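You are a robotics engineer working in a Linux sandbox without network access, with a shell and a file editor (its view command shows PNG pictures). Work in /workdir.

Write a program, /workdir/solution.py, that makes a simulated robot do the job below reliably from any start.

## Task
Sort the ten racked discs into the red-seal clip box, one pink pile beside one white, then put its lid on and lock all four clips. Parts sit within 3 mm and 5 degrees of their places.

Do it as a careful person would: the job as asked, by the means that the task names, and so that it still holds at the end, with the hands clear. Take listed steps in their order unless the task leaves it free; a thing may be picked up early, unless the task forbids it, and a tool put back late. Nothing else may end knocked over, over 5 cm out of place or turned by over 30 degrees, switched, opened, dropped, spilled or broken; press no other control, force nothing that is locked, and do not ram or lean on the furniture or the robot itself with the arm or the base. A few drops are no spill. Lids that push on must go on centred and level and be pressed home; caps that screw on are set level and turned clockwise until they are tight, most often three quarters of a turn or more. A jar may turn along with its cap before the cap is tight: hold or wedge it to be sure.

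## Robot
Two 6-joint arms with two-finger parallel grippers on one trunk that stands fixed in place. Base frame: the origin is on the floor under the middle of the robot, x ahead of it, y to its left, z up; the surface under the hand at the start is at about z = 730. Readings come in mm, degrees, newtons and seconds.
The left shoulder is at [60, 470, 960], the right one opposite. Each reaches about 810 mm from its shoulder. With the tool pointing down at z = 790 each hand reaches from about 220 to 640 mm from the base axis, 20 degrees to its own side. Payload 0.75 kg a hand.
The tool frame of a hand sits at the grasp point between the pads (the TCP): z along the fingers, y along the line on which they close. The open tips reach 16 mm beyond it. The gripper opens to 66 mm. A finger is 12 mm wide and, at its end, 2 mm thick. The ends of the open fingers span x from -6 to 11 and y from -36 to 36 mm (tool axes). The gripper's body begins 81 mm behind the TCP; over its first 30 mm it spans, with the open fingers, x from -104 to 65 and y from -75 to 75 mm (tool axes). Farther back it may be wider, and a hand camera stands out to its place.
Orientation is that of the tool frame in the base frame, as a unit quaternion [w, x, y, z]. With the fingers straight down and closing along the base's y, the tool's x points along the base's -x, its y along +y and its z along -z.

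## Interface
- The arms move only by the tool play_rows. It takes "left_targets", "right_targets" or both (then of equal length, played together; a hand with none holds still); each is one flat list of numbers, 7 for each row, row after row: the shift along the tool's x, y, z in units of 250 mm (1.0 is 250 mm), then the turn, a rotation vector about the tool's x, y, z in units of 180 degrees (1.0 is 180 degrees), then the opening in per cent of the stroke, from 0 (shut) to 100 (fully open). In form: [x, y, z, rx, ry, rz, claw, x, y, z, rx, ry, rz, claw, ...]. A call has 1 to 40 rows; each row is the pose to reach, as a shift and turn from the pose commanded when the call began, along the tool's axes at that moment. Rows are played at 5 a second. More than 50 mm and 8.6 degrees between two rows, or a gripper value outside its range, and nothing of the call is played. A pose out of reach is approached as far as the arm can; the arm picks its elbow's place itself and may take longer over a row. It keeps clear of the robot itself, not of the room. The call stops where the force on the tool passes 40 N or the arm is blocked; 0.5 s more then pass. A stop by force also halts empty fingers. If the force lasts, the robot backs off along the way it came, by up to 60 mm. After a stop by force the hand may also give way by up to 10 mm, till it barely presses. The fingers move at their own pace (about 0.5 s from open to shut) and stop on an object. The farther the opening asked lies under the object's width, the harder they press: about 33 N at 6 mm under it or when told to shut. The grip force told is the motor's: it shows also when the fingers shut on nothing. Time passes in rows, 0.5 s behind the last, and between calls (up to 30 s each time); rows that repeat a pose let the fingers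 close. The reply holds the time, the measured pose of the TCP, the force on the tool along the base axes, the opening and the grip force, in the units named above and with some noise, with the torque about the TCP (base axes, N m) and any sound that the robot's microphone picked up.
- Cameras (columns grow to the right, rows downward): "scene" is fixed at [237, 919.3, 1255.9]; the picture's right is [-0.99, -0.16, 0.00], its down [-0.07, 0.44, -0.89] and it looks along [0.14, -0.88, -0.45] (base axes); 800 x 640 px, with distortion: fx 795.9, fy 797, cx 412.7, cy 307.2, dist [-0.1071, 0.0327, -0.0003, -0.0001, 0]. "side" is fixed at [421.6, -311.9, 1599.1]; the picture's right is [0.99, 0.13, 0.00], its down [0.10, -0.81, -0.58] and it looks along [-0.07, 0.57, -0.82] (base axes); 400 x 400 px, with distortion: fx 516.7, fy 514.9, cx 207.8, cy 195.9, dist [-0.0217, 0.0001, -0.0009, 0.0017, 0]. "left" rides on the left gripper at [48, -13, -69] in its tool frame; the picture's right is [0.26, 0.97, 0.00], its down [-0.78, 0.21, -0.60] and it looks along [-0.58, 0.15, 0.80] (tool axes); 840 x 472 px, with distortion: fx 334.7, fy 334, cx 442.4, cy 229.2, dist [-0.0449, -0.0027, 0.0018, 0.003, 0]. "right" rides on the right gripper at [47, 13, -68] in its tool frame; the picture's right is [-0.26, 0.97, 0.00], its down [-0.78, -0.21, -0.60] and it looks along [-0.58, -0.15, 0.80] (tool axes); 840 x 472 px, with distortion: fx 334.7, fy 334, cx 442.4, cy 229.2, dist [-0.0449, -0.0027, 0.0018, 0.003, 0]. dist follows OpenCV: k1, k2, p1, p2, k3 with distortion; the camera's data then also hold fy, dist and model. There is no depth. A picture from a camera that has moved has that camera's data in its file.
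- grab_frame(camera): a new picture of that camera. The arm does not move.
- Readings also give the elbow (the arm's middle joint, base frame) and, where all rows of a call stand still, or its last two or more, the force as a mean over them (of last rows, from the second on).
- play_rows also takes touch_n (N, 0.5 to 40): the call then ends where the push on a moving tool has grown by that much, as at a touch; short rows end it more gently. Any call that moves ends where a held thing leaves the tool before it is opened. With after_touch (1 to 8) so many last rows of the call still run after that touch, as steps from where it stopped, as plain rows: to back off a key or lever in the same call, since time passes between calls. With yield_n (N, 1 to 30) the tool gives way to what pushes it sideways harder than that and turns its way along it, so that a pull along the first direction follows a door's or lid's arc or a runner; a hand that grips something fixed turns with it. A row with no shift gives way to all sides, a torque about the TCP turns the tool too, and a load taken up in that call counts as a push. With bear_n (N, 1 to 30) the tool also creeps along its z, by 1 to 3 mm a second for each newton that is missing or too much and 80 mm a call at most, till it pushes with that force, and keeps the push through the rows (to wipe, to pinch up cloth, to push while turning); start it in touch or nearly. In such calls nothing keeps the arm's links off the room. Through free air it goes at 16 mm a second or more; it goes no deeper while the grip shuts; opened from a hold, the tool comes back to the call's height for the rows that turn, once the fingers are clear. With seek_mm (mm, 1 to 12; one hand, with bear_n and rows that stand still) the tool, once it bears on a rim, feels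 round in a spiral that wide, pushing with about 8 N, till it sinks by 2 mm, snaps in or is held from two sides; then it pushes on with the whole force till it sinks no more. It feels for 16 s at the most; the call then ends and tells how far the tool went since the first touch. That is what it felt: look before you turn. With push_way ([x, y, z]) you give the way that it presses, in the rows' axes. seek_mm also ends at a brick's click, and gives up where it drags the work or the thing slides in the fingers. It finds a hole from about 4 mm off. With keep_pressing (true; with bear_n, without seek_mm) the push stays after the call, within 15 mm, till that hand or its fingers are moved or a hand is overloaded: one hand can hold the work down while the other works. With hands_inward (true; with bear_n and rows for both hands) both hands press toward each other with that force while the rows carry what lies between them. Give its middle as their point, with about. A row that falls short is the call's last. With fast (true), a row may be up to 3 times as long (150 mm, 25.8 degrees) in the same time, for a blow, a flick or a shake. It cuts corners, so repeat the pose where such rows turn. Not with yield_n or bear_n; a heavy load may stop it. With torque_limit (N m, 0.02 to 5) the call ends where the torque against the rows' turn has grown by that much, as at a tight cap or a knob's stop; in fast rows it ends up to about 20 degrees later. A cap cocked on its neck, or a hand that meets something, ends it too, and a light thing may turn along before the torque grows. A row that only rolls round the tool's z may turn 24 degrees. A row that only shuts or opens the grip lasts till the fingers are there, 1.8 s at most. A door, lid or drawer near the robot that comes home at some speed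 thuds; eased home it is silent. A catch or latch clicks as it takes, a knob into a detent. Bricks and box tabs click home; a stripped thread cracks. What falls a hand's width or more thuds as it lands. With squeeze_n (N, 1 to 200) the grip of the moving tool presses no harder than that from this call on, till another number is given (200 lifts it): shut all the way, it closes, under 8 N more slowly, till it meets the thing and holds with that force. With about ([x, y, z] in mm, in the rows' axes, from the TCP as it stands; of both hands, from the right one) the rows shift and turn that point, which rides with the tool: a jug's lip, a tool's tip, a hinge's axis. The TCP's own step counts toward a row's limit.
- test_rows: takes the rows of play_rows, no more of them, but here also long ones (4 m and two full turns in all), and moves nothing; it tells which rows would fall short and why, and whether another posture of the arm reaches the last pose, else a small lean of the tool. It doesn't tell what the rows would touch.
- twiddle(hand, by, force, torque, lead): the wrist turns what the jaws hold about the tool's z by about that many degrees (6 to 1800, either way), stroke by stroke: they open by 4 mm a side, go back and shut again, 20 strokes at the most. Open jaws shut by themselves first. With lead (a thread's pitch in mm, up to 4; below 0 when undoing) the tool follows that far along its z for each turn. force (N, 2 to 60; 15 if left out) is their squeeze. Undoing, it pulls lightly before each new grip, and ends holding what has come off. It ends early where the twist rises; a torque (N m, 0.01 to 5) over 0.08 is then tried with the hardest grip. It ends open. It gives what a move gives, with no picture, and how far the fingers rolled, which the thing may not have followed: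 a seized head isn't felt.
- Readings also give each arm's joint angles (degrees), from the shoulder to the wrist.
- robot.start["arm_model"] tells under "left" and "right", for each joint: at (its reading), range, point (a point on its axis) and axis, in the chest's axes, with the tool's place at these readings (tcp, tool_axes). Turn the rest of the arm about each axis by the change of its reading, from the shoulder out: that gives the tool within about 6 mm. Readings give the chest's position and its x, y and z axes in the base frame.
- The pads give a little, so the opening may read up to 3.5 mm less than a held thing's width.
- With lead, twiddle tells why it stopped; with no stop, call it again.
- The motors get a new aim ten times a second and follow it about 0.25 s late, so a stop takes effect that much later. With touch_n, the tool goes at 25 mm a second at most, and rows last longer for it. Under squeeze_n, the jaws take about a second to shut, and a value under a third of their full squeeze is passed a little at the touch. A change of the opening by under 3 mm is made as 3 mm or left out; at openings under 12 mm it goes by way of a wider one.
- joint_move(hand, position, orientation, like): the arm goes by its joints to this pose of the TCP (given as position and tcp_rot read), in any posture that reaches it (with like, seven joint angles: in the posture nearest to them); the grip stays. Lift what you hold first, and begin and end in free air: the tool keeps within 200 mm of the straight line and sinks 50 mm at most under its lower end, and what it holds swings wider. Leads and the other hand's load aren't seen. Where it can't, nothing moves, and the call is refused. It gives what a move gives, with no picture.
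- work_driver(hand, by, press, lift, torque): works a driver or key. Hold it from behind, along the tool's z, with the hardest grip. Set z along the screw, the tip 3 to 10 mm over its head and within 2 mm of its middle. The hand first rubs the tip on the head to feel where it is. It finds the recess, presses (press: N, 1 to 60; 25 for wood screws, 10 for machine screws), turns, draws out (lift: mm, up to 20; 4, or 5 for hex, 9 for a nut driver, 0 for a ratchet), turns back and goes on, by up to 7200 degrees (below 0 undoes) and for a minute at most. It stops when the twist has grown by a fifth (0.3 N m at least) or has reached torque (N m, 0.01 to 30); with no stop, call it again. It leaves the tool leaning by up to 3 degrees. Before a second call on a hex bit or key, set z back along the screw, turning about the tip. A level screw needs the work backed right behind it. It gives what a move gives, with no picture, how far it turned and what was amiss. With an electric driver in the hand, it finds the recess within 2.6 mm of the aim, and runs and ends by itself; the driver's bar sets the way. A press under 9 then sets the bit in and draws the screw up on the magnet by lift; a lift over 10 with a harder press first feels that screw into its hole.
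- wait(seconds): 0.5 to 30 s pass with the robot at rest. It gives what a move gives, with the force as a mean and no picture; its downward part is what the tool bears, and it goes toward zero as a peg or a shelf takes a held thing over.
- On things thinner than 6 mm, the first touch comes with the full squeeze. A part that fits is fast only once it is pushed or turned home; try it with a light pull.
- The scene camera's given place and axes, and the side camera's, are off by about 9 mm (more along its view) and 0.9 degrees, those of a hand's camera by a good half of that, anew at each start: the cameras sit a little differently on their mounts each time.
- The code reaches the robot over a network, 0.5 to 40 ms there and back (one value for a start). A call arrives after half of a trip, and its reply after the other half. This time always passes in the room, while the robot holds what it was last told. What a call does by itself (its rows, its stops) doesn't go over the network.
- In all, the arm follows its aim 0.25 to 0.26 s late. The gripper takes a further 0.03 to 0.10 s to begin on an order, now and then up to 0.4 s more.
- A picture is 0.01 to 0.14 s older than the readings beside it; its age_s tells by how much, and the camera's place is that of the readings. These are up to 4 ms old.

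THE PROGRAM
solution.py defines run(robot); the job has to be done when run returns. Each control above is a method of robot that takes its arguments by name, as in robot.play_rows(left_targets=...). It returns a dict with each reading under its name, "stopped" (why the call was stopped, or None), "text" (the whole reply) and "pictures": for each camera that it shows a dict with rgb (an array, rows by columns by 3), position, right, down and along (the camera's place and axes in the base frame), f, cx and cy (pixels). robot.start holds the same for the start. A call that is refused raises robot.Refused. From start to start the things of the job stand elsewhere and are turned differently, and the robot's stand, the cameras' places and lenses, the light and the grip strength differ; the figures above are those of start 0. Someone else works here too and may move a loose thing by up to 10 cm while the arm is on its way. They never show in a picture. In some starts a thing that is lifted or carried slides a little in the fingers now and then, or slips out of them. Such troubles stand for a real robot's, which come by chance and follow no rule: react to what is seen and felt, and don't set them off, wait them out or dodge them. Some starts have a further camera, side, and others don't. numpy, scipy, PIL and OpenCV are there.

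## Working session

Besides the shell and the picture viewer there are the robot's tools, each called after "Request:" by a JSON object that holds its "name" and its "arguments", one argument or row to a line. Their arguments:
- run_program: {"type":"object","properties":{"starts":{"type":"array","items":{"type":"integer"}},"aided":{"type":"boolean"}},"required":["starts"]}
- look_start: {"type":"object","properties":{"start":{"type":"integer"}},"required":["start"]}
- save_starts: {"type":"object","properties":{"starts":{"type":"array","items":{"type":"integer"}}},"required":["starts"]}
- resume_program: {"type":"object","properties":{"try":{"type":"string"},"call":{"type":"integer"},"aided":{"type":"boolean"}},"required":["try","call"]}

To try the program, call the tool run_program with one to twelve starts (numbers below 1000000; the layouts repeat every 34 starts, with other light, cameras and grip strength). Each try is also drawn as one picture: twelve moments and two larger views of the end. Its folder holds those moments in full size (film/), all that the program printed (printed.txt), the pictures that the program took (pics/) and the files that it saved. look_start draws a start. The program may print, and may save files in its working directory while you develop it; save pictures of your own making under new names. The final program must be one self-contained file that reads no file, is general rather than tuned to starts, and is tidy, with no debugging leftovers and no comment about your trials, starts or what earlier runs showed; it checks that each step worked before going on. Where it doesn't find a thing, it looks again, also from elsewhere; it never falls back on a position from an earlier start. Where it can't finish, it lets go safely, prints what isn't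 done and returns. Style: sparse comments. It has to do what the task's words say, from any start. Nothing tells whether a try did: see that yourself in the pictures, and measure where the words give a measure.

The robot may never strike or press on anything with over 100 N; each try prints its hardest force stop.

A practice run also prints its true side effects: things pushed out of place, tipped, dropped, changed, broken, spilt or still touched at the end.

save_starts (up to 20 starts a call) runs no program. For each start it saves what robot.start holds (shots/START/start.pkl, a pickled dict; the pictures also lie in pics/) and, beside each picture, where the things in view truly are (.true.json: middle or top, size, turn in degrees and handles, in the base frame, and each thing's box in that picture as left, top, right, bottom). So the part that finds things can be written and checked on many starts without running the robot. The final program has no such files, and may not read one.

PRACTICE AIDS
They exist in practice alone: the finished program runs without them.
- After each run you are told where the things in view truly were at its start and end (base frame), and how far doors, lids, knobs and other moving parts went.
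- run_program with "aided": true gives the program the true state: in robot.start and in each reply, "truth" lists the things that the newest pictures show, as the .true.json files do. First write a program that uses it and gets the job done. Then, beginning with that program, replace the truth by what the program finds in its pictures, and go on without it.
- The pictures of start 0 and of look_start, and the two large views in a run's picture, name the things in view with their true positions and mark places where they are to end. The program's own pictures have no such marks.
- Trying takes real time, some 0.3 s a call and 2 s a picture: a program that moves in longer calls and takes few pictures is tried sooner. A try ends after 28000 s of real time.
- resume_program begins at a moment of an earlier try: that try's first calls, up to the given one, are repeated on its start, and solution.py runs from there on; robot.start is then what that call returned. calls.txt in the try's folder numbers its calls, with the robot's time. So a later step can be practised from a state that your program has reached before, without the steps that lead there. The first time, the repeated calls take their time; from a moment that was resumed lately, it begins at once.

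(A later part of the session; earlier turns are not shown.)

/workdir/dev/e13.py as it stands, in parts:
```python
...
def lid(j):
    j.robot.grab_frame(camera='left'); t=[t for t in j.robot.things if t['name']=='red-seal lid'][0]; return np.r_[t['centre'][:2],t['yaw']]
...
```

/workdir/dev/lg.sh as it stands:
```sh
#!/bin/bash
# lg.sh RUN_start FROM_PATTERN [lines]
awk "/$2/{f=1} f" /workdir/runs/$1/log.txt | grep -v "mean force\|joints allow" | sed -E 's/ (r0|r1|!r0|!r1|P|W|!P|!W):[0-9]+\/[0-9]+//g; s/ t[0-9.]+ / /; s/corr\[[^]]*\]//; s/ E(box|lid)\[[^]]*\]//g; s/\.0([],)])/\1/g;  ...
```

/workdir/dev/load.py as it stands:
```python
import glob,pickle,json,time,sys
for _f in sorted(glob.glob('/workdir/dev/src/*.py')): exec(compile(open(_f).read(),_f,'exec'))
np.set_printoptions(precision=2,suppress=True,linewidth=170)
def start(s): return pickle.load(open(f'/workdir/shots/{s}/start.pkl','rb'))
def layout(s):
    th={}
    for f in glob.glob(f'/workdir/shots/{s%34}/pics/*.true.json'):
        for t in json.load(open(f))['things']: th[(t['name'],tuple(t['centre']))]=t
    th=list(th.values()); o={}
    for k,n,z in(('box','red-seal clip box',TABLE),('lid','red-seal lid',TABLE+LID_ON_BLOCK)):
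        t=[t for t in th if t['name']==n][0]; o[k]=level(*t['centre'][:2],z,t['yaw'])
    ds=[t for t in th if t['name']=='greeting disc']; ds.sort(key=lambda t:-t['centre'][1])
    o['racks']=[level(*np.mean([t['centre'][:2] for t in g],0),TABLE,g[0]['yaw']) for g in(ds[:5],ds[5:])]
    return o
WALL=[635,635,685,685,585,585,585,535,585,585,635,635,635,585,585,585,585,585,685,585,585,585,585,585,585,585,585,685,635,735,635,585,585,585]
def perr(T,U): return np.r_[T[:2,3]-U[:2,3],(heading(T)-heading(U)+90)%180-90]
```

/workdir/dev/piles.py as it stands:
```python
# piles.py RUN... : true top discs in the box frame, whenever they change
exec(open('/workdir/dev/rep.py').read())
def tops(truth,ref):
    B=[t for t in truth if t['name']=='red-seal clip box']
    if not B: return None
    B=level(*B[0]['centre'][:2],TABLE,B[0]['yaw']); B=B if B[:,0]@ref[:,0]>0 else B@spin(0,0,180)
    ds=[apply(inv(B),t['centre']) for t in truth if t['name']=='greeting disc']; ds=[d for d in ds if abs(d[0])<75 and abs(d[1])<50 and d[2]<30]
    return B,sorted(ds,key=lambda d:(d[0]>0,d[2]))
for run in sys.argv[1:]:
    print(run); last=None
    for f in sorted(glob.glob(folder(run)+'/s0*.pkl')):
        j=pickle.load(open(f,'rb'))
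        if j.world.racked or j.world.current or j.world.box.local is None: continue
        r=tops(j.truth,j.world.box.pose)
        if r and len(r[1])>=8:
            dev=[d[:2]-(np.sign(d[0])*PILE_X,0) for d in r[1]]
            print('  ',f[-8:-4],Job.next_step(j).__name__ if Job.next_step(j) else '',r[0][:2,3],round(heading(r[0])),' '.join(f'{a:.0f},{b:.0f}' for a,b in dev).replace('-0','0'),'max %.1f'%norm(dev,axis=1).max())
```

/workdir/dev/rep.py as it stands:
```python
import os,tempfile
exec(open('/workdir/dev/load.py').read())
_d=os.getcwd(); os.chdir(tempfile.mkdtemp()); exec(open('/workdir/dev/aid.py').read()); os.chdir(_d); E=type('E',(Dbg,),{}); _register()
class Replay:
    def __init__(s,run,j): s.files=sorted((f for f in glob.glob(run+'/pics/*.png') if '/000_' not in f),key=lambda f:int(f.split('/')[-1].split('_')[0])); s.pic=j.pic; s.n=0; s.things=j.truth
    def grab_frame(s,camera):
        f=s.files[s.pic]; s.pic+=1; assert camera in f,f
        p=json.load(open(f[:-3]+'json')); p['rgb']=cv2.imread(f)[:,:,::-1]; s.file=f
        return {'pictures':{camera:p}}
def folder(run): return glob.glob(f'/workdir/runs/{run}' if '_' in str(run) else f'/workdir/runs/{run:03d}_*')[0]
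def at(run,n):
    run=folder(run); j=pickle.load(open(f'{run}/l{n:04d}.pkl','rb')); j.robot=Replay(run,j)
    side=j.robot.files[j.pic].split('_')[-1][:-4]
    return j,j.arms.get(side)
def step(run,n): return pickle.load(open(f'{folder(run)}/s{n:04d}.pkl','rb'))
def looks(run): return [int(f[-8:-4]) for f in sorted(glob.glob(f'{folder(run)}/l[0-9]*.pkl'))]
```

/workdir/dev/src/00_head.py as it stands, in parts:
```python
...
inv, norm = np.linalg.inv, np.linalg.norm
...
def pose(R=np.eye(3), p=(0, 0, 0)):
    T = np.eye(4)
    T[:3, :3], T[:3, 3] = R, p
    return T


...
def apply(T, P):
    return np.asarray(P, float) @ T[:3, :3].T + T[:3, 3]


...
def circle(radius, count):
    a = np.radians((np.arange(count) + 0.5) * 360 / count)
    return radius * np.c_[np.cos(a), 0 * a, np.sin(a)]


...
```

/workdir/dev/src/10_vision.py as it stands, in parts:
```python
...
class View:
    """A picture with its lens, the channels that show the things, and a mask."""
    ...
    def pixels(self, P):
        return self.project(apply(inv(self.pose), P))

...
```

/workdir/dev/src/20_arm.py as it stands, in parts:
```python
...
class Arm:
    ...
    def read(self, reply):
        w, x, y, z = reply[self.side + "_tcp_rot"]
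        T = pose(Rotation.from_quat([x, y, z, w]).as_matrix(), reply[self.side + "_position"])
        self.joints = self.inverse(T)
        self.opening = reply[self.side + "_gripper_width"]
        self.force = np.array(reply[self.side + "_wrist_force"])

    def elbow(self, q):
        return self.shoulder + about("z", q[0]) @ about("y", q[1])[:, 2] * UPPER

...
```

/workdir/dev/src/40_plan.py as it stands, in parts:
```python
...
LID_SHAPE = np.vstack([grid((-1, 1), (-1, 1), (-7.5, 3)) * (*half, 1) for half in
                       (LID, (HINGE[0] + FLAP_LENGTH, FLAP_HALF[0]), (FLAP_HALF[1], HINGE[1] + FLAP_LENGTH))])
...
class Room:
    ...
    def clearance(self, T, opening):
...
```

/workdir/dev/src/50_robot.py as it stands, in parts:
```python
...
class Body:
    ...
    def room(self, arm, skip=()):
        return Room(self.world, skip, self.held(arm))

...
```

Request:
{"name": "run_program", "arguments": {
  "starts": [44,45,46,49,50,53],
  "aided": true
}}

```text
start 44: the program ran to its end; ended at 656 s after 468 calls; force stops 0; side effects: none; picture: runs/050_start44/film.png
truly, at the start (base frame, mm): red-seal clip box middle [360.0, 212.0, 760.0], turned 177.0 degrees; greeting disc middle [325.0, 360.0, 775.0], turned -78.0 degrees; greeting disc middle [360.0, 368.0, 775.0], turned -78.0 degrees; greeting disc middle [396.0, 375.0, 775.0], turned -78.0 degrees; greeting disc middle [431.0, 383.0, 775.0], turned -78.0 degrees; greeting disc middle [466.0, 390.0, 775.0], turned -78.0 degrees; greeting disc middle [343.0, -79.0, 775.0], turned -87.0 degrees; greeting disc middle [379.0, -77.0, 775.0], turned -87.0 degrees; greeting disc middle [415.0, -75.0, 775.0], turned -87.0 degrees; greeting disc middle [450.0,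 -73.0, 775.0], turned -87.0 degrees; greeting disc middle [486.0, -71.0, 775.0], turned -87.0 degrees; red-seal lid middle [555.0, 190.0, 776.0], turned -76.0 degrees; disc rack middle [415.0, -75.0, 744.0], turned -87.0 degrees; red lid four-dot clip middle [492.0, 175.0, 780.0], turned to 0.0 degrees (shut 90.0, open 0.0); red lid one-dot clip middle [577.0, 101.0, 780.0], turned to 0.0 degrees (shut 90.0, open 0.0); disc rack middle [396.0, 375.0, 744.0], turned -78.0 degrees
truly, at the end (base frame, mm): red-seal clip box middle [357.0, 208.0, 760.0], turned 178.0 degrees; greeting disc middle [322.0, 211.0, 734.0], turned -82.0 degrees; greeting disc middle [393.0, 206.0, 733.0], turned -99.0 degrees; greeting disc middle [322.0, 210.0, 733.0], turned 81.0 degrees; greeting disc middle [322.0, 210.0, 736.0], turned -85.0 degrees; greeting disc middle [393.0, 209.0, 735.0], turned -100.0 degrees; greeting disc middle [393.0, 208.0, 737.0], turned -69.0 degrees; greeting disc middle [322.0, 209.0, 737.0], turned -114.0 degrees; greeting disc middle [393.0, 208.0, 736.0], turned -69.0 degrees; greeting disc middle [322.0, 209.0, 739.0], turned -126.0 degrees; greeting disc middle [322.0, 207.0, 740.0], turned -128.0 degrees; red-seal lid middle [357.0, 208.0, 792.0], turned -2.0 degrees; red lid two-dot clip middle [360.0, 263.0, 785.0], turned to 90.0 degrees (shut 90.0, open 0.0); disc rack middle [394.0, 375.0, 744.0], turned -78.0 degrees; red lid three-dot clip middle [275.0, 211.0, 785.0], turned to 90.0 degrees (shut 90.0, open 0.0); red lid one-dot clip middle [440.0, 204.0, 785.0], turned to 90.0 degrees (shut 90.0, open 0.0)
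truly, parts that move: red lid four-dot clip turns from 90 (shut) to 0 (open) degrees: 0 at the start, 0 to 90 on the way, 90 at the end; red lid one-dot clip turns from 90 (shut) to 0 (open) degrees: 0 at the start, 0 to 90 on the way, 90 at the end; red lid three-dot clip turns from 90 (shut) to 0 (open) degrees: 0 at the start, 0 to 90 on the way, 90 at the end; red lid two-dot clip turns from 90 (shut) to 0 (open) degrees: 0 at the start, 0 to 90 on the way, 90 at the end

start 45: the program ran to its end; ended at 679 s after 505 calls; force stops 0; side effects: none; picture: runs/050_start45/film.png
truly, at the start (base frame, mm): red-seal clip box middle [365.0, 33.0, 760.0], turned 25.0 degrees; greeting disc middle [292.0, 302.0, 775.0], turned -111.0 degrees; greeting disc middle [325.0, 289.0, 775.0], turned -111.0 degrees; greeting disc middle [359.0, 276.0, 775.0], turned -111.0 degrees; greeting disc middle [392.0, 263.0, 775.0], turned -111.0 degrees; greeting disc middle [426.0, 250.0, 775.0], turned -111.0 degrees; greeting disc middle [434.0, -159.0, 775.0], turned -88.0 degrees; greeting disc middle [470.0, -157.0, 775.0], turned -88.0 degrees; greeting disc middle [506.0, -156.0, 775.0], turned -88.0 degrees; greeting disc middle [542.0, -154.0, 775.0], turned -88.0 degrees; greeting disc middle [578.0, -152.0, 775.0], turned -88.0 degrees; red-seal lid middle [542.0, 19.0, 776.0], turned -93.0 degrees; red lid four-dot clip middle [477.0, 22.0, 780.0], turned to 0.0 degrees (shut 90.0, open 0.0); red lid three-dot clip middle [546.0, 111.0, 780.0], turned to 0.0 degrees (shut 90.0, open 0.0); disc rack middle [359.0, 276.0, 744.0], turned -111.0 degrees; lid block middle [542.0, 19.0, 752.0], turned -93.0 degrees
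truly, at the end (base frame, mm): red-seal clip box middle [361.0, 41.0, 760.0], turned 23.0 degrees; greeting disc middle [396.0, 51.0, 736.0], turned -74.0 degrees; greeting disc middle [330.0, 29.0, 735.0], turned -59.0 degrees; greeting disc middle [397.0, 48.0, 733.0], turned -75.0 degrees; greeting disc middle [397.0, 49.0, 734.0], turned -77.0 degrees; greeting disc middle [331.0, 26.0, 733.0], turned -60.0 degrees; greeting disc middle [329.0, 27.0, 737.0], turned -60.0 degrees; greeting disc middle [396.0, 50.0, 737.0], turned -74.0 degrees; greeting disc middle [331.0, 27.0, 736.0], turned -60.0 degrees; greeting disc middle [396.0, 52.0, 739.0], turned -90.0 degrees; greeting disc middle [396.0, 51.0, 740.0], turned -86.0 degrees; red-seal lid middle [361.0, 42.0, 792.0], turned -157.0 degrees; disc rack middle [358.0, 276.0, 744.0], turned -111.0 degrees
truly, parts that move: red lid four-dot clip turns from 90 (shut) to 0 (open) degrees: 0 at the start, 0 to 90 on the way, 90 at the end; red lid three-dot clip turns from 90 (shut) to 0 (open) degrees: 0 at the start, 0 to 90 on the way, 90 at the end; red lid one-dot clip turns from 90 (shut) to 0 (open) degrees: 0 at the start, 0 to 90 on the way, 90 at the end; red lid two-dot clip turns from 90 (shut) to 0 (open) degrees: 0 at the start, 0 to 90 on the way, 90 at the end
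Trying again: the lid is not seated

start 46: the program ran to its end; ended at 622 s after 457 calls; force stops 0; side effects: none; picture: runs/050_start46/film.png
truly, at the start (base frame, mm): red-seal clip box middle [377.0, 76.0, 760.0], turned 5.0 degrees; greeting disc middle [323.0, 302.0, 775.0], turned -103.0 degrees; greeting disc middle [358.0, 294.0, 775.0], turned -103.0 degrees; greeting disc middle [393.0, 286.0, 775.0], turned -103.0 degrees; greeting disc middle [428.0, 277.0, 775.0], turned -103.0 degrees; greeting disc middle [463.0, 269.0, 775.0], turned -103.0 degrees; greeting disc middle [320.0, -77.0, 775.0], turned -90.0 degrees; greeting disc middle [356.0, -77.0, 775.0], turned -90.0 degrees; greeting disc middle [392.0, -76.0, 775.0], turned -90.0 degrees; greeting disc middle [428.0, -76.0, 775.0], turned -90.0 degrees; greeting disc middle [464.0, -76.0, 775.0], turned -90.0 degrees; red-seal lid middle [562.0, 95.0, 776.0], turned -76.0 degrees; disc rack middle [393.0, 286.0, 744.0], turned -103.0 degrees; red lid three-dot clip middle [539.0, 185.0, 780.0], turned to 0.0 degrees (shut 90.0, open 0.0); disc rack middle [392.0, -76.0, 744.0], turned -90.0 degrees; red lid four-dot clip middle [499.0, 79.0, 780.0], turned to 0.0 degrees (shut 90.0, open 0.0)
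truly, at the end (base frame, mm): red-seal clip box middle [376.0, 71.0, 760.0], turned 2.0 degrees; greeting disc middle [411.0, 76.0, 736.0], turned -94.0 degrees; greeting disc middle [340.0, 71.0, 735.0], turned -79.0 degrees; greeting disc middle [411.0, 75.0, 734.0], turned -90.0 degrees; greeting disc middle [411.0, 76.0, 733.0], turned -93.0 degrees; greeting disc middle [340.0, 71.0, 733.0], turned -79.0 degrees; greeting disc middle [340.0, 71.0, 736.0], turned -97.0 degrees; greeting disc middle [411.0, 75.0, 739.0], turned -62.0 degrees; greeting disc middle [340.0, 70.0, 737.0], turned -98.0 degrees; greeting disc middle [411.0, 73.0, 737.0], turned -62.0 degrees; greeting disc middle [411.0, 74.0, 740.0], turned -51.0 degrees; red-seal lid middle [376.0, 71.0, 792.0], turned 2.0 degrees; disc rack middle [394.0, 285.0, 744.0], turned -104.0 degrees
truly, parts that move: red lid three-dot clip turns from 90 (shut) to 0 (open) degrees: 0 at the start, 0 to 90 on the way, 90 at the end; red lid four-dot clip turns from 90 (shut) to 0 (open) degrees: 0 at the start, 0 to 90 on the way, 90 at the end; red lid one-dot clip turns from 90 (shut) to 0 (open) degrees: 0 at the start, 0 to 90 on the way, 90 at the end; red lid two-dot clip turns from 90 (shut) to 0 (open) degrees: 0 at the start, 0 to 90 on the way, 90 at the end

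start 49: the program ran to its end; ended at 540 s after 421 calls; force stops 4, the hardest at 49 N; side effects: red box/cap is still touched; red box flap3 is still touched; picture: runs/050_start49/film.png
truly, at the start (base frame, mm): red-seal clip box middle [336.0, 266.0, 760.0], turned 180.0 degrees; greeting disc middle [237.0, 403.0, 775.0], turned -97.0 degrees; greeting disc middle [272.0, 399.0, 775.0], turned -97.0 degrees; greeting disc middle [308.0, 395.0, 775.0], turned -97.0 degrees; greeting disc middle [344.0, 390.0, 775.0], turned -97.0 degrees; greeting disc middle [380.0, 386.0, 775.0], turned -97.0 degrees; greeting disc middle [331.0, -4.0, 775.0], turned -91.0 degrees; greeting disc middle [367.0, -5.0, 775.0], turned -91.0 degrees; greeting disc middle [403.0, -5.0, 775.0], turned -91.0 degrees; greeting disc middle [439.0, -6.0, 775.0], turned -91.0 degrees; greeting disc middle [475.0, -7.0, 775.0], turned -91.0 degrees; red-seal lid middle [512.0, 190.0, 776.0], turned -94.0 degrees; disc rack middle [403.0, -5.0, 744.0], turned -91.0 degrees; disc rack middle [308.0, 395.0, 744.0], turned -97.0 degrees; red lid four-dot clip middle [447.0, 195.0, 780.0], turned to 0.0 degrees (shut 90.0, open 0.0); red lid one-dot clip middle [505.0, 98.0, 780.0], turned to 0.0 degrees (shut 90.0, open 0.0)
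truly, at the end (base frame, mm): red-seal clip box middle [343.0, 264.0, 760.0], turned 179.0 degrees; greeting disc middle [379.0, 266.0, 734.0], turned -99.0 degrees; greeting disc middle [307.0, 266.0, 733.0], turned -84.0 degrees; greeting disc middle [377.0, 263.0, 733.0], turned -99.0 degrees; greeting disc middle [379.0, 263.0, 736.0], turned -98.0 degrees; greeting disc middle [307.0, 265.0, 735.0], turned -84.0 degrees; greeting disc middle [307.0, 265.0, 737.0], turned -95.0 degrees; greeting disc middle [379.0, 263.0, 737.0], turned -84.0 degrees; greeting disc middle [307.0, 263.0, 736.0], turned -98.0 degrees; greeting disc middle [379.0, 266.0, 739.0], turned -84.0 degrees; greeting disc middle [378.0, 265.0, 740.0], turned -69.0 degrees; red-seal lid middle [232.0, 362.0, 820.0], turned -13.0 degrees; red lid four-dot clip middle [223.0, 299.0, 832.0], turned to 0.1 degrees (shut 90.0, open 0.0); red lid one-dot clip middle [318.0, 343.0, 790.0], turned to 0.1 degrees (shut 90.0, open 0.0); red lid two-dot clip middle [245.0, 426.0, 814.0], turned to 0.1 degrees (shut 90.0, open 0.0); disc rack middle [304.0, 395.0, 744.0], turned -96.0 degrees
truly, parts that move: red lid four-dot clip turns from 90 (shut) to 0 (open) degrees: 0 at the start, 0 to 0.1 on the way, 0.1 at the end; red lid one-dot clip turns from 90 (shut) to 0 (open) degrees: 0 at the start, 0 to 0.1 on the way, 0.1 at the end; red lid three-dot clip turns from 90 (shut) to 0 (open) degrees: 0 at the start, 0 to 79.1 on the way, 77.3 at the end; red lid two-dot clip turns from 90 (shut) to 0 (open) degrees: 0 at the start, 0 to 0.1 on the way, 0.1 at the end
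Trying again: the left arm did not get there (stopped in row 16 (left hand): the force on the tool passed its limit at 41 N (the readings are from after the stop); the commanded pose is now the measured one)
Trying again: the left arm did not get there (stopped in row 4 (left hand): the force on the tool passed its limit at 40 N (the readings are from after the stop); the commanded pose is now the measured one)
Trying again: the left arm did not get there (stopped in row 4 (left hand): the force on the tool passed its limit at 47 N (the readings are from after the stop); the commanded pose is now the measured one)
Trying again: the left arm did not get there (stopped in row 5 (left hand): the force on the tool passed its limit at 49 N (the readings are from after the stop); the commanded pose is now the measured one)
Trying again: the left arm did not get there (stopped in row 4 (left hand): the held thing left the tool; the commanded pose is now the measured one)
Trying again: the lid was lost from sight

start 50: the program ran to its end; ended at 639 s after 462 calls; force stops 0; side effects: none; picture: runs/050_start50/film.png
truly, at the start (base frame, mm): red-seal clip box middle [327.0, -34.0, 760.0], turned 20.0 degrees; greeting disc middle [244.0, 202.0, 775.0], turned -95.0 degrees; greeting disc middle [280.0, 199.0, 775.0], turned -95.0 degrees; greeting disc middle [316.0, 195.0, 775.0], turned -95.0 degrees; greeting disc middle [352.0, 192.0, 775.0], turned -95.0 degrees; greeting disc middle [387.0, 189.0, 775.0], turned -95.0 degrees; greeting disc middle [324.0, -233.0, 775.0], turned -87.0 degrees; greeting disc middle [360.0, -231.0, 775.0], turned -87.0 degrees; greeting disc middle [396.0, -229.0, 775.0], turned -87.0 degrees; greeting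 disc middle [432.0, -226.0, 775.0], turned -87.0 degrees; greeting disc middle [468.0, -224.0, 775.0], turned -87.0 degrees; red-seal lid middle [511.0, -45.0, 776.0], turned -103.0 degrees; disc rack middle [396.0, -229.0, 744.0], turned -87.0 degrees; red lid one-dot clip middle [490.0, -135.0, 780.0], turned to 0.0 degrees (shut 90.0, open 0.0); red lid four-dot clip middle [447.0, -31.0, 780.0], turned to 0.0 degrees (shut 90.0, open 0.0); disc rack middle [316.0, 195.0, 744.0], turned -95.0 degrees
truly, at the end (base frame, mm): red-seal clip box middle [327.0, -31.0, 760.0], turned 20.0 degrees; greeting disc middle [359.0, -15.0, 736.0], turned -78.0 degrees; greeting disc middle [293.0, -41.0, 735.0], turned -63.0 degrees; greeting disc middle [359.0, -17.0, 733.0], turned -77.0 degrees; greeting disc middle [359.0, -17.0, 734.0], turned -80.0 degrees; greeting disc middle [293.0, -42.0, 733.0], turned -63.0 degrees; greeting disc middle [293.0, -43.0, 737.0], turned -62.0 degrees; greeting disc middle [361.0, -21.0, 737.0], turned -78.0 degrees; greeting disc middle [294.0, -44.0, 736.0], turned -62.0 degrees; greeting disc middle [360.0, -19.0, 739.0], turned -78.0 degrees; greeting disc middle [360.0, -20.0, 740.0], turned -78.0 degrees; red-seal lid middle [327.0, -31.0, 792.0], turned -160.0 degrees; disc rack middle [400.0, -228.0, 744.0], turned -87.0 degrees; disc rack middle [320.0, 194.0, 744.0], turned -95.0 degrees
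truly, parts that move: red lid one-dot clip turns from 90 (shut) to 0 (open) degrees: 0 at the start, 0 to 90 on the way, 90 at the end; red lid four-dot clip turns from 90 (shut) to 0 (open) degrees: 0 at the start, 0 to 90 on the way, 90 at the end; red lid three-dot clip turns from 90 (shut) to 0 (open) degrees: 0 at the start, 0 to 90 on the way, 90 at the end; red lid two-dot clip turns from 90 (shut) to 0 (open) degrees: 0 at the start, 0 to 90 on the way, 90 at the end

start 53: the program ran to its end; ended at 889 s after 613 calls; force stops 0; side effects: none; picture: runs/050_start53/film.png
truly, at the start (base frame, mm): red-seal clip box middle [318.0, 47.0, 760.0], turned -7.0 degrees; greeting disc middle [223.0, 238.0, 775.0], turned -91.0 degrees; greeting disc middle [259.0, 238.0, 775.0], turned -91.0 degrees; greeting disc middle [295.0, 237.0, 775.0], turned -91.0 degrees; greeting disc middle [331.0, 236.0, 775.0], turned -91.0 degrees; greeting disc middle [367.0, 235.0, 775.0], turned -91.0 degrees; greeting disc middle [389.0, -159.0, 775.0], turned -110.0 degrees; greeting disc middle [423.0, -171.0, 775.0], turned -110.0 degrees; greeting disc middle [457.0, -184.0, 775.0], turned -110.0 degrees; greeting disc middle [490.0, -196.0, 775.0], turned -110.0 degrees; greeting disc middle [524.0, -208.0, 775.0], turned -110.0 degrees; red-seal lid middle [494.0, 68.0, 776.0], turned -85.0 degrees; red lid four-dot clip middle [429.0, 62.0, 780.0], turned to 0.0 degrees (shut 90.0, open 0.0); disc rack middle [457.0, -184.0, 744.0], turned -110.0 degrees; disc rack middle [295.0, 237.0, 744.0], turned -91.0 degrees; red lid three-dot clip middle [485.0, 160.0, 780.0], turned to 0.0 degrees (shut 90.0, open 0.0)
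truly, at the end (base frame, mm): red-seal clip box middle [327.0, 51.0, 760.0], turned -4.0 degrees; greeting disc middle [291.0, 52.0, 739.0], turned -85.0 degrees; greeting disc middle [363.0, 49.0, 733.0], turned -102.0 degrees; greeting disc middle [294.0, 54.0, 733.0], turned -86.0 degrees; greeting disc middle [294.0, 55.0, 734.0], turned -87.0 degrees; greeting disc middle [363.0, 48.0, 735.0], turned -101.0 degrees; greeting disc middle [363.0, 47.0, 737.0], turned -103.0 degrees; greeting disc middle [294.0, 53.0, 736.0], turned -85.0 degrees; greeting disc middle [363.0, 46.0, 736.0], turned -102.0 degrees; greeting disc middle [292.0, 57.0, 737.0], turned -72.0 degrees; greeting disc middle [292.0, 51.0, 740.0], turned 33.0 degrees; red-seal lid middle [327.0, 51.0, 792.0], turned -4.0 degrees; disc rack middle [297.0, 235.0, 744.0], turned -91.0 degrees
truly, parts that move: red lid four-dot clip turns from 90 (shut) to 0 (open) degrees: 0 at the start, 0 to 90 on the way, 90 at the end; red lid three-dot clip turns from 90 (shut) to 0 (open) degrees: 0 at the start, 0 to 90 on the way, 90 at the end; red lid one-dot clip turns from 90 (shut) to 0 (open) degrees: 0 at the start, 0 to 90 on the way, 90 at the end; red lid two-dot clip turns from 90 (shut) to 0 (open) degrees: 0 at the start, 0 to 90 on the way, 90 at the end
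Trying again: the lid is not seated
Trying again: the lid is not seated
Trying again: a straight move is out of the arm's reach
Trying again: a straight move is out of the arm's reach
Trying again: a straight move is out of the arm's reach
Trying again: a clip did not click
Not done: 1 of the clips are not locked.
```

```bash
cd /workdir && python3 dev/sumr.py 50 2>&1 | cut -c1-230
```

```text
050_start44 steps 30 #456 inspect t=620 misfit ['3.3', '3.3', '0.3'] heard ['snap', 'click', 'click', 'click', 'click']
     pick_l:2.0 lay_li(0mm 0d):2.0 lock_c(6mm 2d):2.5 lock_c(2mm 1d):3.3 lock_c(3mm 1d):2.7 lock_c(3mm 1d):2.3 inspec(4mm 0d):2.3
       -1,1 -1,-2 -1,-1 -1,-1 1,0 0,-1 1,0 1,0 1,1 1,2
       -1,1 -1,-2 -1,-1 -1,-1 0,-1 0,-2 0,-1 0,0 0,0 0,2
050_start45 steps 33 #494 inspect t=652 misfit ['6.3', '6.3', '0.8'] heard ['snap', 'click', 'click', 'click', 'click']
     #375 lay_lid TROUBLE the lid is not seated
     pick_l:3.5 lay_li(0mm 0d):3.5 pick_l(3mm 0d):4.2 lay_li(1mm 0d):3.5 lock_c(7mm 2d):3.8 lock_c(4mm 0d):4.5 lock_c(1mm 0d):4.5 lock_c(1mm 0d):4.1 inspec(4mm 0d):7.6
       1,0 2,1 1,0 0,0 1,-3 0,-2 1,-1 1,-1 0,0 1,0
       2,-2 2,1 2,-1 0,0 1,-8 1,-7 1,-4 0,-5 1,-4 1,-4
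050_start46 steps 30 #446 inspect t=591 misfit ['3.6', '3.6', '1.1'] heard ['snap', 'click', 'click', 'click', 'click']
     pick_l:3.2 lay_li(0mm 0d):3.2 lock_c(6mm 179d):2.6 lock_c(2mm 0d):2.8 lock_c(2mm 0d):2.6 lock_c(1mm 2d):3.8 inspec(2mm 0d):3.8
       -1,2 -1,3 -1,2 -1,1 0,2 0,1 0,2 0,-1 1,0 1,0
       0,-4 0,-3 0,-4 0,-1 0,-3 0,-2 1,-1 1,-1 1,-1 1,0
050_start49 steps 31 #407 lay_lid t=508 misfit [] heard []
     #382 lay_lid TROUBLE the left arm did not get there (stopped in row 16 (left hand): the force on the tool passed its limit 
     #383 lay_lid TROUBLE the left arm did not get there (stopped in row 4 (left hand): the force on the tool passed its limit a
     #385 lay_lid TROUBLE the left arm did not get there (stopped in row 4 (left hand): the force on the tool passed its limit a
     #387 lay_lid TROUBLE the left arm did not get there (stopped in row 5 (left hand): the force on the tool passed its limit a
     #389 lay_lid TROUBLE the left arm did not get there (stopped in row 4 (left hand): the held thing left the tool; the comman
     #391 lay_lid TROUBLE the lid was lost from sight
     #407 lay_lid TROUBLE the lid was lost from sight
     pick_l:2.7 lay_li(0mm 0d):2.7 lay_li(0mm 0d):2.7 lay_li(0mm 0d):2.7 lay_li(0mm 0d):2.7 lay_li(0mm 0d):2.7 lay_li(0mm 0d):2.7 lay_li(1mm 0d):2.7
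       -1,0 -1,0 -1,-3 -1,-1 -1,-1 1,2 1,-1 1,-1 1,2 0,1
       -1,1 -1,0 -1,-2 -1,0 -1,0 1,3 1,0 1,0 1,3 0,2
050_start50 steps 30 #451 inspect t=606 misfit ['2.3', '2.3', '0.8'] heard ['snap', 'click', 'click', 'click', 'click']
     pick_l:3.6 lay_li(0mm 0d):3.6 lock_c(5mm 0d):3.2 lock_c(2mm 0d):4.5 lock_c(3mm 1d):3.5 lock_c(2mm 1d):4.5 inspec(5mm 0d):4.1
       -1,0 0,1 0,-2 -1,-1 0,1 0,1 0,3 1,-4 0,-1 0,-1
       0,1 0,2 0,-1 -1,0 0,2 0,2 0,4 0,-2 0,0 -1,-1
050_start53 steps 37 #599 lock_clip t=863 misfit ['5.0', '5.0', '6.1', '6.1', '0.8', '0.8', '1.5'] heard ['snap', 'click', 'click', 'click', 'click']
     #371 lay_lid TROUBLE the lid is not seated
     #419 lay_lid TROUBLE the lid is not seated
     #531 lock_clip TROUBLE a straight move is out of the arm's reach
     #545 lock_clip TROUBLE a straight move is out of the arm's reach
     #560 lock_clip TROUBLE a straight move is out of the arm's reach
     #576 lock_clip TROUBLE a clip did not click
     pick_l:5.8 lay_li(0mm 0d):5.8 pick_l(5mm 2d):5.9 lay_li(0mm 0d):5.9 pick_l(1mm 0d):6.0 lay_li(0mm 0d):6.0 lock_c(8mm 0d):5.9 lock_c(4mm 0d):6.0 lock_c(4mm 0d):4.0 lock_c(0mm 0d):4.0 lock_c(3mm 0d):4.0 lock_c(5mm 1d):3.6 lock_
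       0,-2 0,-1 0,1 0,0 -2,-3 -2,-4 -2,-2 2,-6 1,-1 1,0
       0,0 0,0 0,2 0,2 -1,0 -1,-1 -1,1 1,-3 1,2 1,3
```

View /workdir/runs/050_start49/film.png

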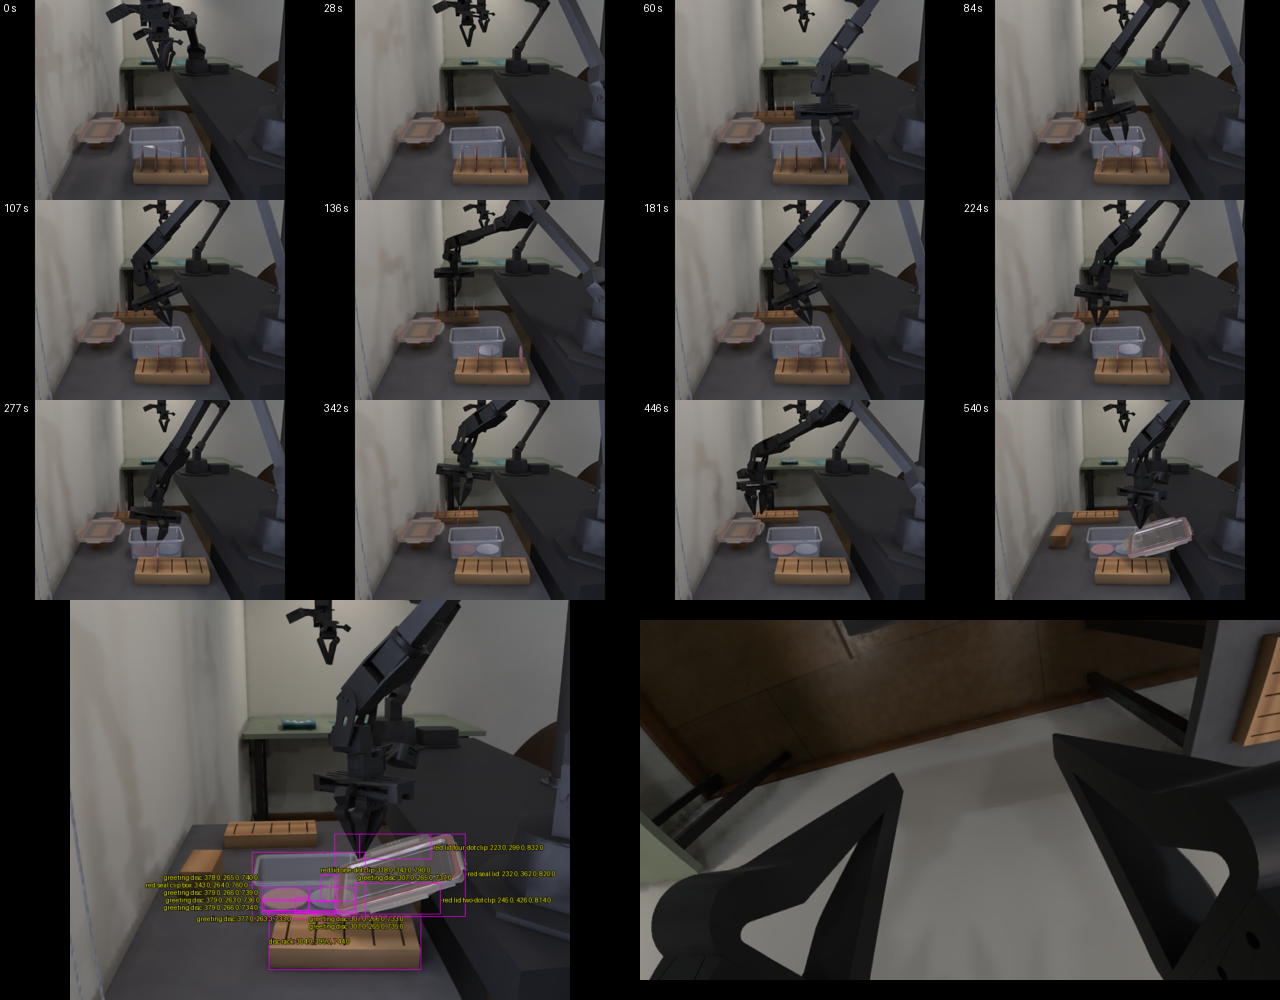

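```bash
cd /workdir && dev/lg.sh 050_start49 'pick_lid' 22 230; cat > /tmp/a.py <<'E'
exec(open('/workdir/dev/rep.py').read())
for n in (382,383):
    j=step('050_start49',n); a=j.arms['left']; print(n,a.joints,a.pose[:3,3],a.pose[:3,2],a.elbow(a.joints),j.world.lid.pose[:3,3],j.room(a).clearance(a.pose,15), j.arms['right'].pose[:3,3])
E
python3 /tmp/a.py; sed -n '378,384p' runs/050_start49/calls.txt | cut -c1-200
```

```text
== #362 pick_lid t=442 
 #364 l o25.8 lid:103/103
 #368 l o25.8 lid:88/89
 #372 l o25.8 lid:68/69
 #382 l o15.4 lid:50/51 heldlid[26.2 81.1 19.9] tilt[ 1.5 -1.3]
== #382 lay_lid t=464 
 #383 play_rows stopped in row 16 (left hand): the force on the tool passed its limit at 41 N (the readings are from after the stop); the commanded pose is now the measured one ['stops so far: 1, the hardest at 41 N', 'stopped in 
TROUBLE the left arm did not get there (stopped in row 16 (left hand): the force on the tool passed its limit at 41 N (the readings are from after the stop); the commanded pose is now the measured one)
== #383 lay_lid t=467 
 #385 play_rows stopped in row 4 (left hand): the force on the tool passed its limit at 40 N (the readings are from after the stop); the commanded pose is now the measured one []
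TROUBLE the left arm did not get there (stopped in row 4 (left hand): the force on the tool passed its limit at 40 N (the readings are from after the stop); the commanded pose is now the measured one)
== #385 lay_lid t=469 
 #387 play_rows stopped in row 4 (left hand): the force on the tool passed its limit at 47 N (the readings are from after the stop); the commanded pose is now the measured one []
TROUBLE the left arm did not get there (stopped in row 4 (left hand): the force on the tool passed its limit at 47 N (the readings are from after the stop); the commanded pose is now the measured one)
== #387 lay_lid t=471 
 #389 play_rows stopped in row 5 (left hand): the force on the tool passed its limit at 49 N (the readings are from after the stop); the commanded pose is now the measured one []
TROUBLE the left arm did not get there (stopped in row 5 (left hand): the force on the tool passed its limit at 49 N (the readings are from after the stop); the commanded pose is now the measured one)
== #389 lay_lid t=473 
 #391 play_rows stopped in row 4 (left hand): the held thing left the tool; the commanded pose is now the measured one []
TROUBLE the left arm did not get there (stopped in row 4 (left hand): the held thing left the tool; the commanded pose is now the measured one)
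== #391 lay_lid t=476 
 #394 l o0.0 box:81/89 !lid:5/44 heldlid[26.2 81.1 19.9] tilt[-14.1 -5.7]
382 [-44.3  54.3  54.    8.6  70.4   3.6] [464.  116.5 845.8] [ 0.1  0.1 -1. ] [ 237.9  296.3 1138.6] [510.2 190.1 836.1] -9.550000961637693 [ 244.4 -474.5 1079.5]
383 [-34.5   1.9 119.    2.7  53.3 -69.3] [299.5 313.2 913.5] [ 0.1 -0.  -1. ] [  68.1  464.2 1266. ] [233.9 364.6 886.7] 27.309658896798737 [ 244.4 -474.4 1079.5]
378 458.8 s play_rows
379 460.5 s play_rows
380 461.9 s play_rows
381 463.7 s play_rows
382 463.7 s grab_frame
383 467.3 s play_rows
384 468.1 s joint_move
```

```bash
cd /workdir && cat > /tmp/a.py <<'E'
exec(open('/workdir/dev/rep.py').read())
j=step('050_start49',383); a=j.arms['left']
P=apply(j.world.lid.pose,LID_SHAPE); d=norm(P[:,:2]-a.shoulder[:2],axis=1); print(a.shoulder,P[d.argmin()],d.min())
out=[]
for s in (0,):
    st=start(s); v=View('scene',st['pictures']['scene']); v.pose=v.given; im=(255*(st['pictures']['scene']['rgb'][:,:,::-1]/255.)**.45).astype(np.uint8).copy()
    for sh in ((60,470),(60,-470)):
        for z in (835,880,920,960):
            for r,c in ((60,(0,255,0)),(90,(0,0,255))):
                Q=circle(r,60)[:,[0,2,1]]+(*sh,z)
                for p in v.pixels(Q): cv2.circle(im,tuple(np.clip(p,-9,2000).astype(int)),1,c,-1)
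    cv2.imwrite('/workdir/dev/m.png',im[:,380:])
E
python3 /tmp/a.py
```

```text
[ 59.9 469.8 960.2] [135.4 406.4 872.7] 98.58761184020887
```

View /workdir/dev/m.png

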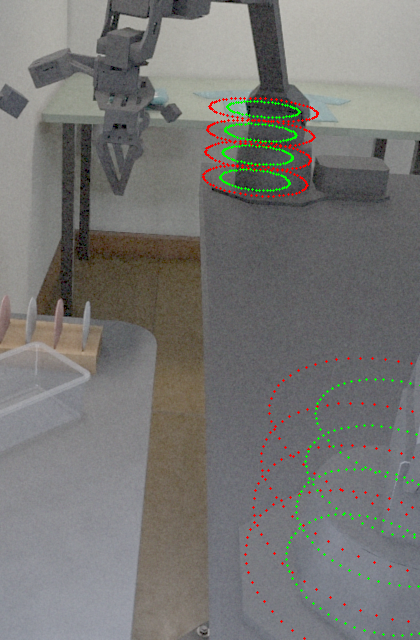

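```bash
cd /workdir && dev/lg.sh 050_start53 '== #480|== #48[0-9] lock|== #49[0-9] lock' 60 150 | grep -v "^ #[0-9]* [lr] o" ; for s in 44 45 46 50 53; do echo "-- $s"; grep -A9 "== .* lay_lid" runs/050_start$s/log.txt | grep "heldlid\|misfit" | head -4 | sed -E 's/ (r0|r1|!r0|!r1|P|W|!P|!W):[0-9]+\/[0-9]+//g; s/ t[0-9.]+ / /; s/corr\[[^]]*\]//; s/  +/ /g; s/\.0([],)])/\1/g' | cut -c1-170; done
```

```text
-- 44
 #373 l o15.4 box:74/79 lid:84/84 Ebox[ 2.5 -2.4 -0.6] Elid[ 3.4 -3.1 -1.4] heldlid[-14.9 82.3 22.9] tilt[1.3 2.4]
 #375 l o15.4 !box:10/10 lid:82/84 Elid[ 2.4 -2. -0.9] heldlid[-15. 82.2 22.6] tilt[4.2 7.3]
 #377 l o15.4 lid:82/84 Elid[ 3. -3. -1.] heldlid[-15. 82.3 22.4] tilt[4.4 7.3]
 misfit 3.3 [ 3.2 3.8 64.9 -1.5 0.7 0.6] [([359, 209, 760], 178, 0), ([359, 208, 794], -3, 2)]
-- 45
 #377 r o15.2 box:43/44 lid:64/67 Ebox[-6.5 -5. -0.6] Elid[-9.1 -4.6 -0.4] heldlid[-16.8 -81.4 20.9] tilt[-1.3 2.2]
 #379 r o15.2 lid:60/67 Elid[-6.3 -4.1 -0.3] heldlid[-16.8 -81.4 20.5] tilt[-4.3 7.2]
 #383 r o15.2 lid:61/67 Elid[-7. -3.9 -0.3] heldlid[-16.8 -81.4 20.3] tilt[-4.7 7.1]
 misfit 6.3 [-4. 4.1 67. -1.6 -1.2 -0.9] [([367, 38, 760], 25, 0), ([365, 39, 795], -156, 2)]
-- 46
 #366 l o15.6 box:85/85 lid:75/80 Ebox[0.1 6.6 1.2] Elid[-3.6 9.4 1.3] heldlid[-14.3 83.1 23.9] tilt[1.2 1.5]
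 #368 l o15.6 !box:11/11 lid:72/80 Elid[0.2 7.4 0.6] heldlid[-14.2 83.2 23.8] tilt[4.1 6.7]
 #370 l o15.6 !box:10/10 lid:74/80 Elid[-0.5 7.6 0.8] heldlid[-14.2 83.2 23.8] tilt[4.2 6.9]
 misfit 3.6 [ -4.1 -5.5 65.1 0.7 2.3 -179.4] [([375, 70, 760], 5, 0), ([375, 69, 793], 5, 2)]
-- 50
 #365 r o15.5 box:35/36 lid:58/62 Ebox[-1.9 -2.5 0.1] Elid[-1.1 -2.4 0.6] heldlid[-16.9 -82.4 19.8] tilt[-1.3 1.9]
 #367 r o15.5 lid:54/61 Elid[-1.1 -2.1 0.5] heldlid[-16.8 -82.2 19.2] tilt[-4.7 7.1]
 #370 r o15.5 lid:54/61 Elid[-1.2 -2.1 0.7] heldlid[-16.7 -82.1 18.8] tilt[-4.5 7.5]
 misfit 2.3 [-3.3 2.4 64.8 -1.1 -0.1 -1.3] [([325, -33, 760], 20, 0), ([325, -32, 794], -161, 2)]
-- 53
 #373 l o15.2 box:70/75 lid:43/53 Ebox[ 2.3 -2.1 0.2] Elid[ 3.1 -2.3 -1.8] heldlid[-9.3 84.9 17.7] tilt[-13.2 0.3]
 #375 l o15.2 box:46/50 lid:36/52 Ebox[ 2.4 -2.1 0.3] Elid[ 4.6 -3.3 -1.6] heldlid[-10.1 83.3 16.4] tilt[1.6 1.6]
 #377 l o15.2 box:80/80 lid:48/52 Ebox[ 2.4 -2.1 0.3] Elid[ 1.5 -3.2 -2.1] heldlid[-10. 83.5 16.6] tilt[-12.6 -2.4]
 #379 l o15.2 lid:43/53 Elid[ 2.4 -2.1 -1.3] heldlid[-9.9 83.3 16.3] tilt[4.6 7.1]
```

```bash
cd /workdir && sed -n '/^FINGER_HULLS/,/^$/p;/^TIP/p' dev/src/10_vision.py; sed -n '/^def box_outline/,/^OUTLINES/p' dev/src/10_vision.py | head -70
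```

```text
FINGER_HULLS = (np.array([(x, y, z) for x in (-2.5, 8.5) for y, z in ((-0.5, 17.5), (2.5, 17.5))]
                         + [(x, y, -21) for x in (-17, 16) for y in (3, 19)]),
                np.array([(x, y, z) for y in (4, 28) for x, z in
                          ((15, -21), (25, -33), (30, -44), (29, -54), (24, -62), (-30, -60), (-26, -46))]
                         + [(-17, 3, -21), (-17, 19, -21), (16, 3, -21), (16, 19, -21)], float))
TIP = np.array([2.9, 0.0, 16.6])
TIP = np.array([2.9, 0.0, 16.6])
```

```bash
cd /workdir && grep -n "^==\|TROUBLE\|heard" runs/050_start53/log.txt | tail -22 | sed 's/wall=.*//' | cut -c1-100 | tr '\n' '|'; echo; sed -n '/^def .*_edges\|^class Edges/,/^OUTLINES/p' dev/src/10_vision.py | head -90
```

```text
159:== #400 pick_lid t=527 |164:== #419 lay_lid t=551 |172:TROUBLE the lid is not seated|173:== #446 pick_lid t=585 |178:== #464 lay_lid t=605 |187:   #498 play_rows None ['heard: snap']|191:== #505 lock_clip t=675 |194:   #517 play_rows None ['heard: click']|196:== #520 lock_clip t=712 |199:   #528 play_rows None ['heard: click']|201:== #531 lock_clip t=742 |204:   #543 play_rows None ['heard: click']|205:TROUBLE a straight move is out of the arm's reach|206:== #545 lock_clip t=769 |209:TROUBLE a straight move is out of the arm's reach|210:== #560 lock_clip t=795 |213:TROUBLE a straight move is out of the arm's reach|214:== #576 lock_clip t=822 |217:TROUBLE a clip did not click|218:== #592 lock_clip t=849 |221:== #599 lock_clip t=863 |224:   #609 play_rows None ['heard: click']|
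class Edges:
    """Points on an outline, with tangents and directions to the brighter side."""

    def __init__(self, channel, points, tangents, inward):
        self.channel = channel
        self.points, self.tangents, self.inward = points, tangents, inward

    def only(self, keep):
        return Edges(self.channel, self.points[keep], self.tangents[keep], self.inward[keep])

    def moved(self, T):
        R = T[:3, :3].T
        return Edges(self.channel, apply(T, self.points), self.tangents @ R, self.inward @ R)


class Match:
    """Edge strength across an outline, as seen with the thing at T in the camera's frame."""

    def __init__(self, view, edges, T, reach):
        seen = edges.moved(T)
        uv = view.project(seen.points)
        along = unit(view.project(seen.points + 0.1 * seen.tangents) - uv)
        normal = along[:, ::-1] * (-1, 1)
        normal *= np.sign(((view.project(seen.points + 0.1 * seen.inward) - uv) * normal).sum(1))[:, None]
        self.visible = view.shows(uv)
        scale = view.focal[0] / max(np.median(seen.points[:, 2]), 60)
        reach = max(reach, round(1.2 * scale))
        self.offsets = np.arange(-reach, reach + 0.1, 0.5)
        k = int(np.clip(round(2 * SOFTNESS[edges.channel] * scale), 2, 5))
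        line = uv[:, None] + np.arange(-2 * reach - k, 2 * reach + k + 1)[:, None] * normal[:, None] / 2
        profile = sum(sample(view.channels[edges.channel], line + t * along[:, None])
                      for t in (-1.5, 0, 1.5)) / 3
        step = (profile[:, 2 * k:] - profile[:, :-2 * k]) / view.floor[edges.channel]
        self.strength = (norm(step, axis=2) if step.ndim == 3 else step) * view.shows(line[:, k:-k])
        slope = np.stack([((view.project(seen.points + 0.01 * e) - uv) * normal).sum(1) / 0.01
                          for e in np.eye(3)], 1)
        own = slope @ T[:3, :3]
        self.by_camera = -np.c_[slope, np.radians(np.cross(seen.points, slope))]
        self.by_thing = np.c_[own, np.radians(np.cross(edges.points, own))]

        a, b, c = self.strength[:, :-2], self.strength[:, 1:-1], self.strength[:, 2:]
        peaks = np.where((b >= a) & (b >= c) & (b > 1), b * np.exp(-0.5 * (self.offsets[1:-1] / reach) ** 2), 0)
        i = peaks.argmax(1)
        a, b, c = (v[np.arange(len(i)), i] for v in (a, b, c))
        self.error = self.offsets[i + 1] + 0.5 * np.clip(0.5 * (a - c) / np.minimum(a - 2 * b + c, -1e-6), -1, 1)
        self.found = self.visible & peaks.any(1)
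        self.weight = self.found * np.clip(b / 2.5, 0, 1) / (1 + (3 * self.error / reach) ** 2) ** 2
        self.good = self.found & (abs(self.error) < max(0.7 + 0.25 * k, 0.9 * scale))
        self.lengthwise = abs(edges.tangents[:, 0]) > 0.7
        self.normal = normal


def settle(matches, prior, start=None, spread=0.0):
    """Fits a state with covariance prior to the edges that matches(state, reach) yields.

    matches gives (Match, Jacobian) pairs. Returns the state, its covariance and the last pairs.
    """
    n = len(prior)
    state = np.zeros(n) if start is None else start
    root = np.linalg.cholesky(prior + 1e-9 * np.eye(n))
    for reach in (6, 4, 3, 2, 2) if spread < 6 else (9, 6, 4, 3, 2, 2):
        pairs = matches(state, reach)
        J = np.vstack([j for _, j in pairs]) @ root
        w = np.concatenate([m.weight for m, _ in pairs])
        e = np.concatenate([m.error for m, _ in pairs])
        white = np.linalg.solve(root, state)
        cover = inv(np.eye(n) + J.T @ (J * w[:, None]))
        state = state + root @ cover @ (J.T @ (w * e) - white)
    return state, root @ cover @ root.T, matches(state, 2)


def gamble(matches, prior, state, most=60):
    """Draws states from the prior and homes in on the one whose edges lie best on the picture's."""
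    root = np.linalg.cholesky(prior + 1e-9 * np.eye(len(prior)))
    pairs = matches(state, 2)
    J = np.vstack([j[m.visible] for m, j in pairs]) @ root
    if len(J) < 8:
        return state, 0.0
    _, size, axes = np.linalg.svd(J / np.sqrt(len(J)), full_matrices=False)
    spread = norm(size)
    if spread < 1.2:
        return state, spread
    reach = int(min(most, 4 * spread + 3))
    pairs = matches(state, reach)
    merit = np.clip(np.vstack([m.strength[m.visible] for m, _ in pairs]) / 3, 0, 1)
    thin = slice(None, None, max(1, len(J) // 200))
    merit, J = merit[thin], J[thin]
    axes, size = axes[size > 0.4], size[size > 0.4]
    J, home = J @ axes.T, axes @ np.linalg.solve(root, state)
    rows = np.arange(len(J))
```

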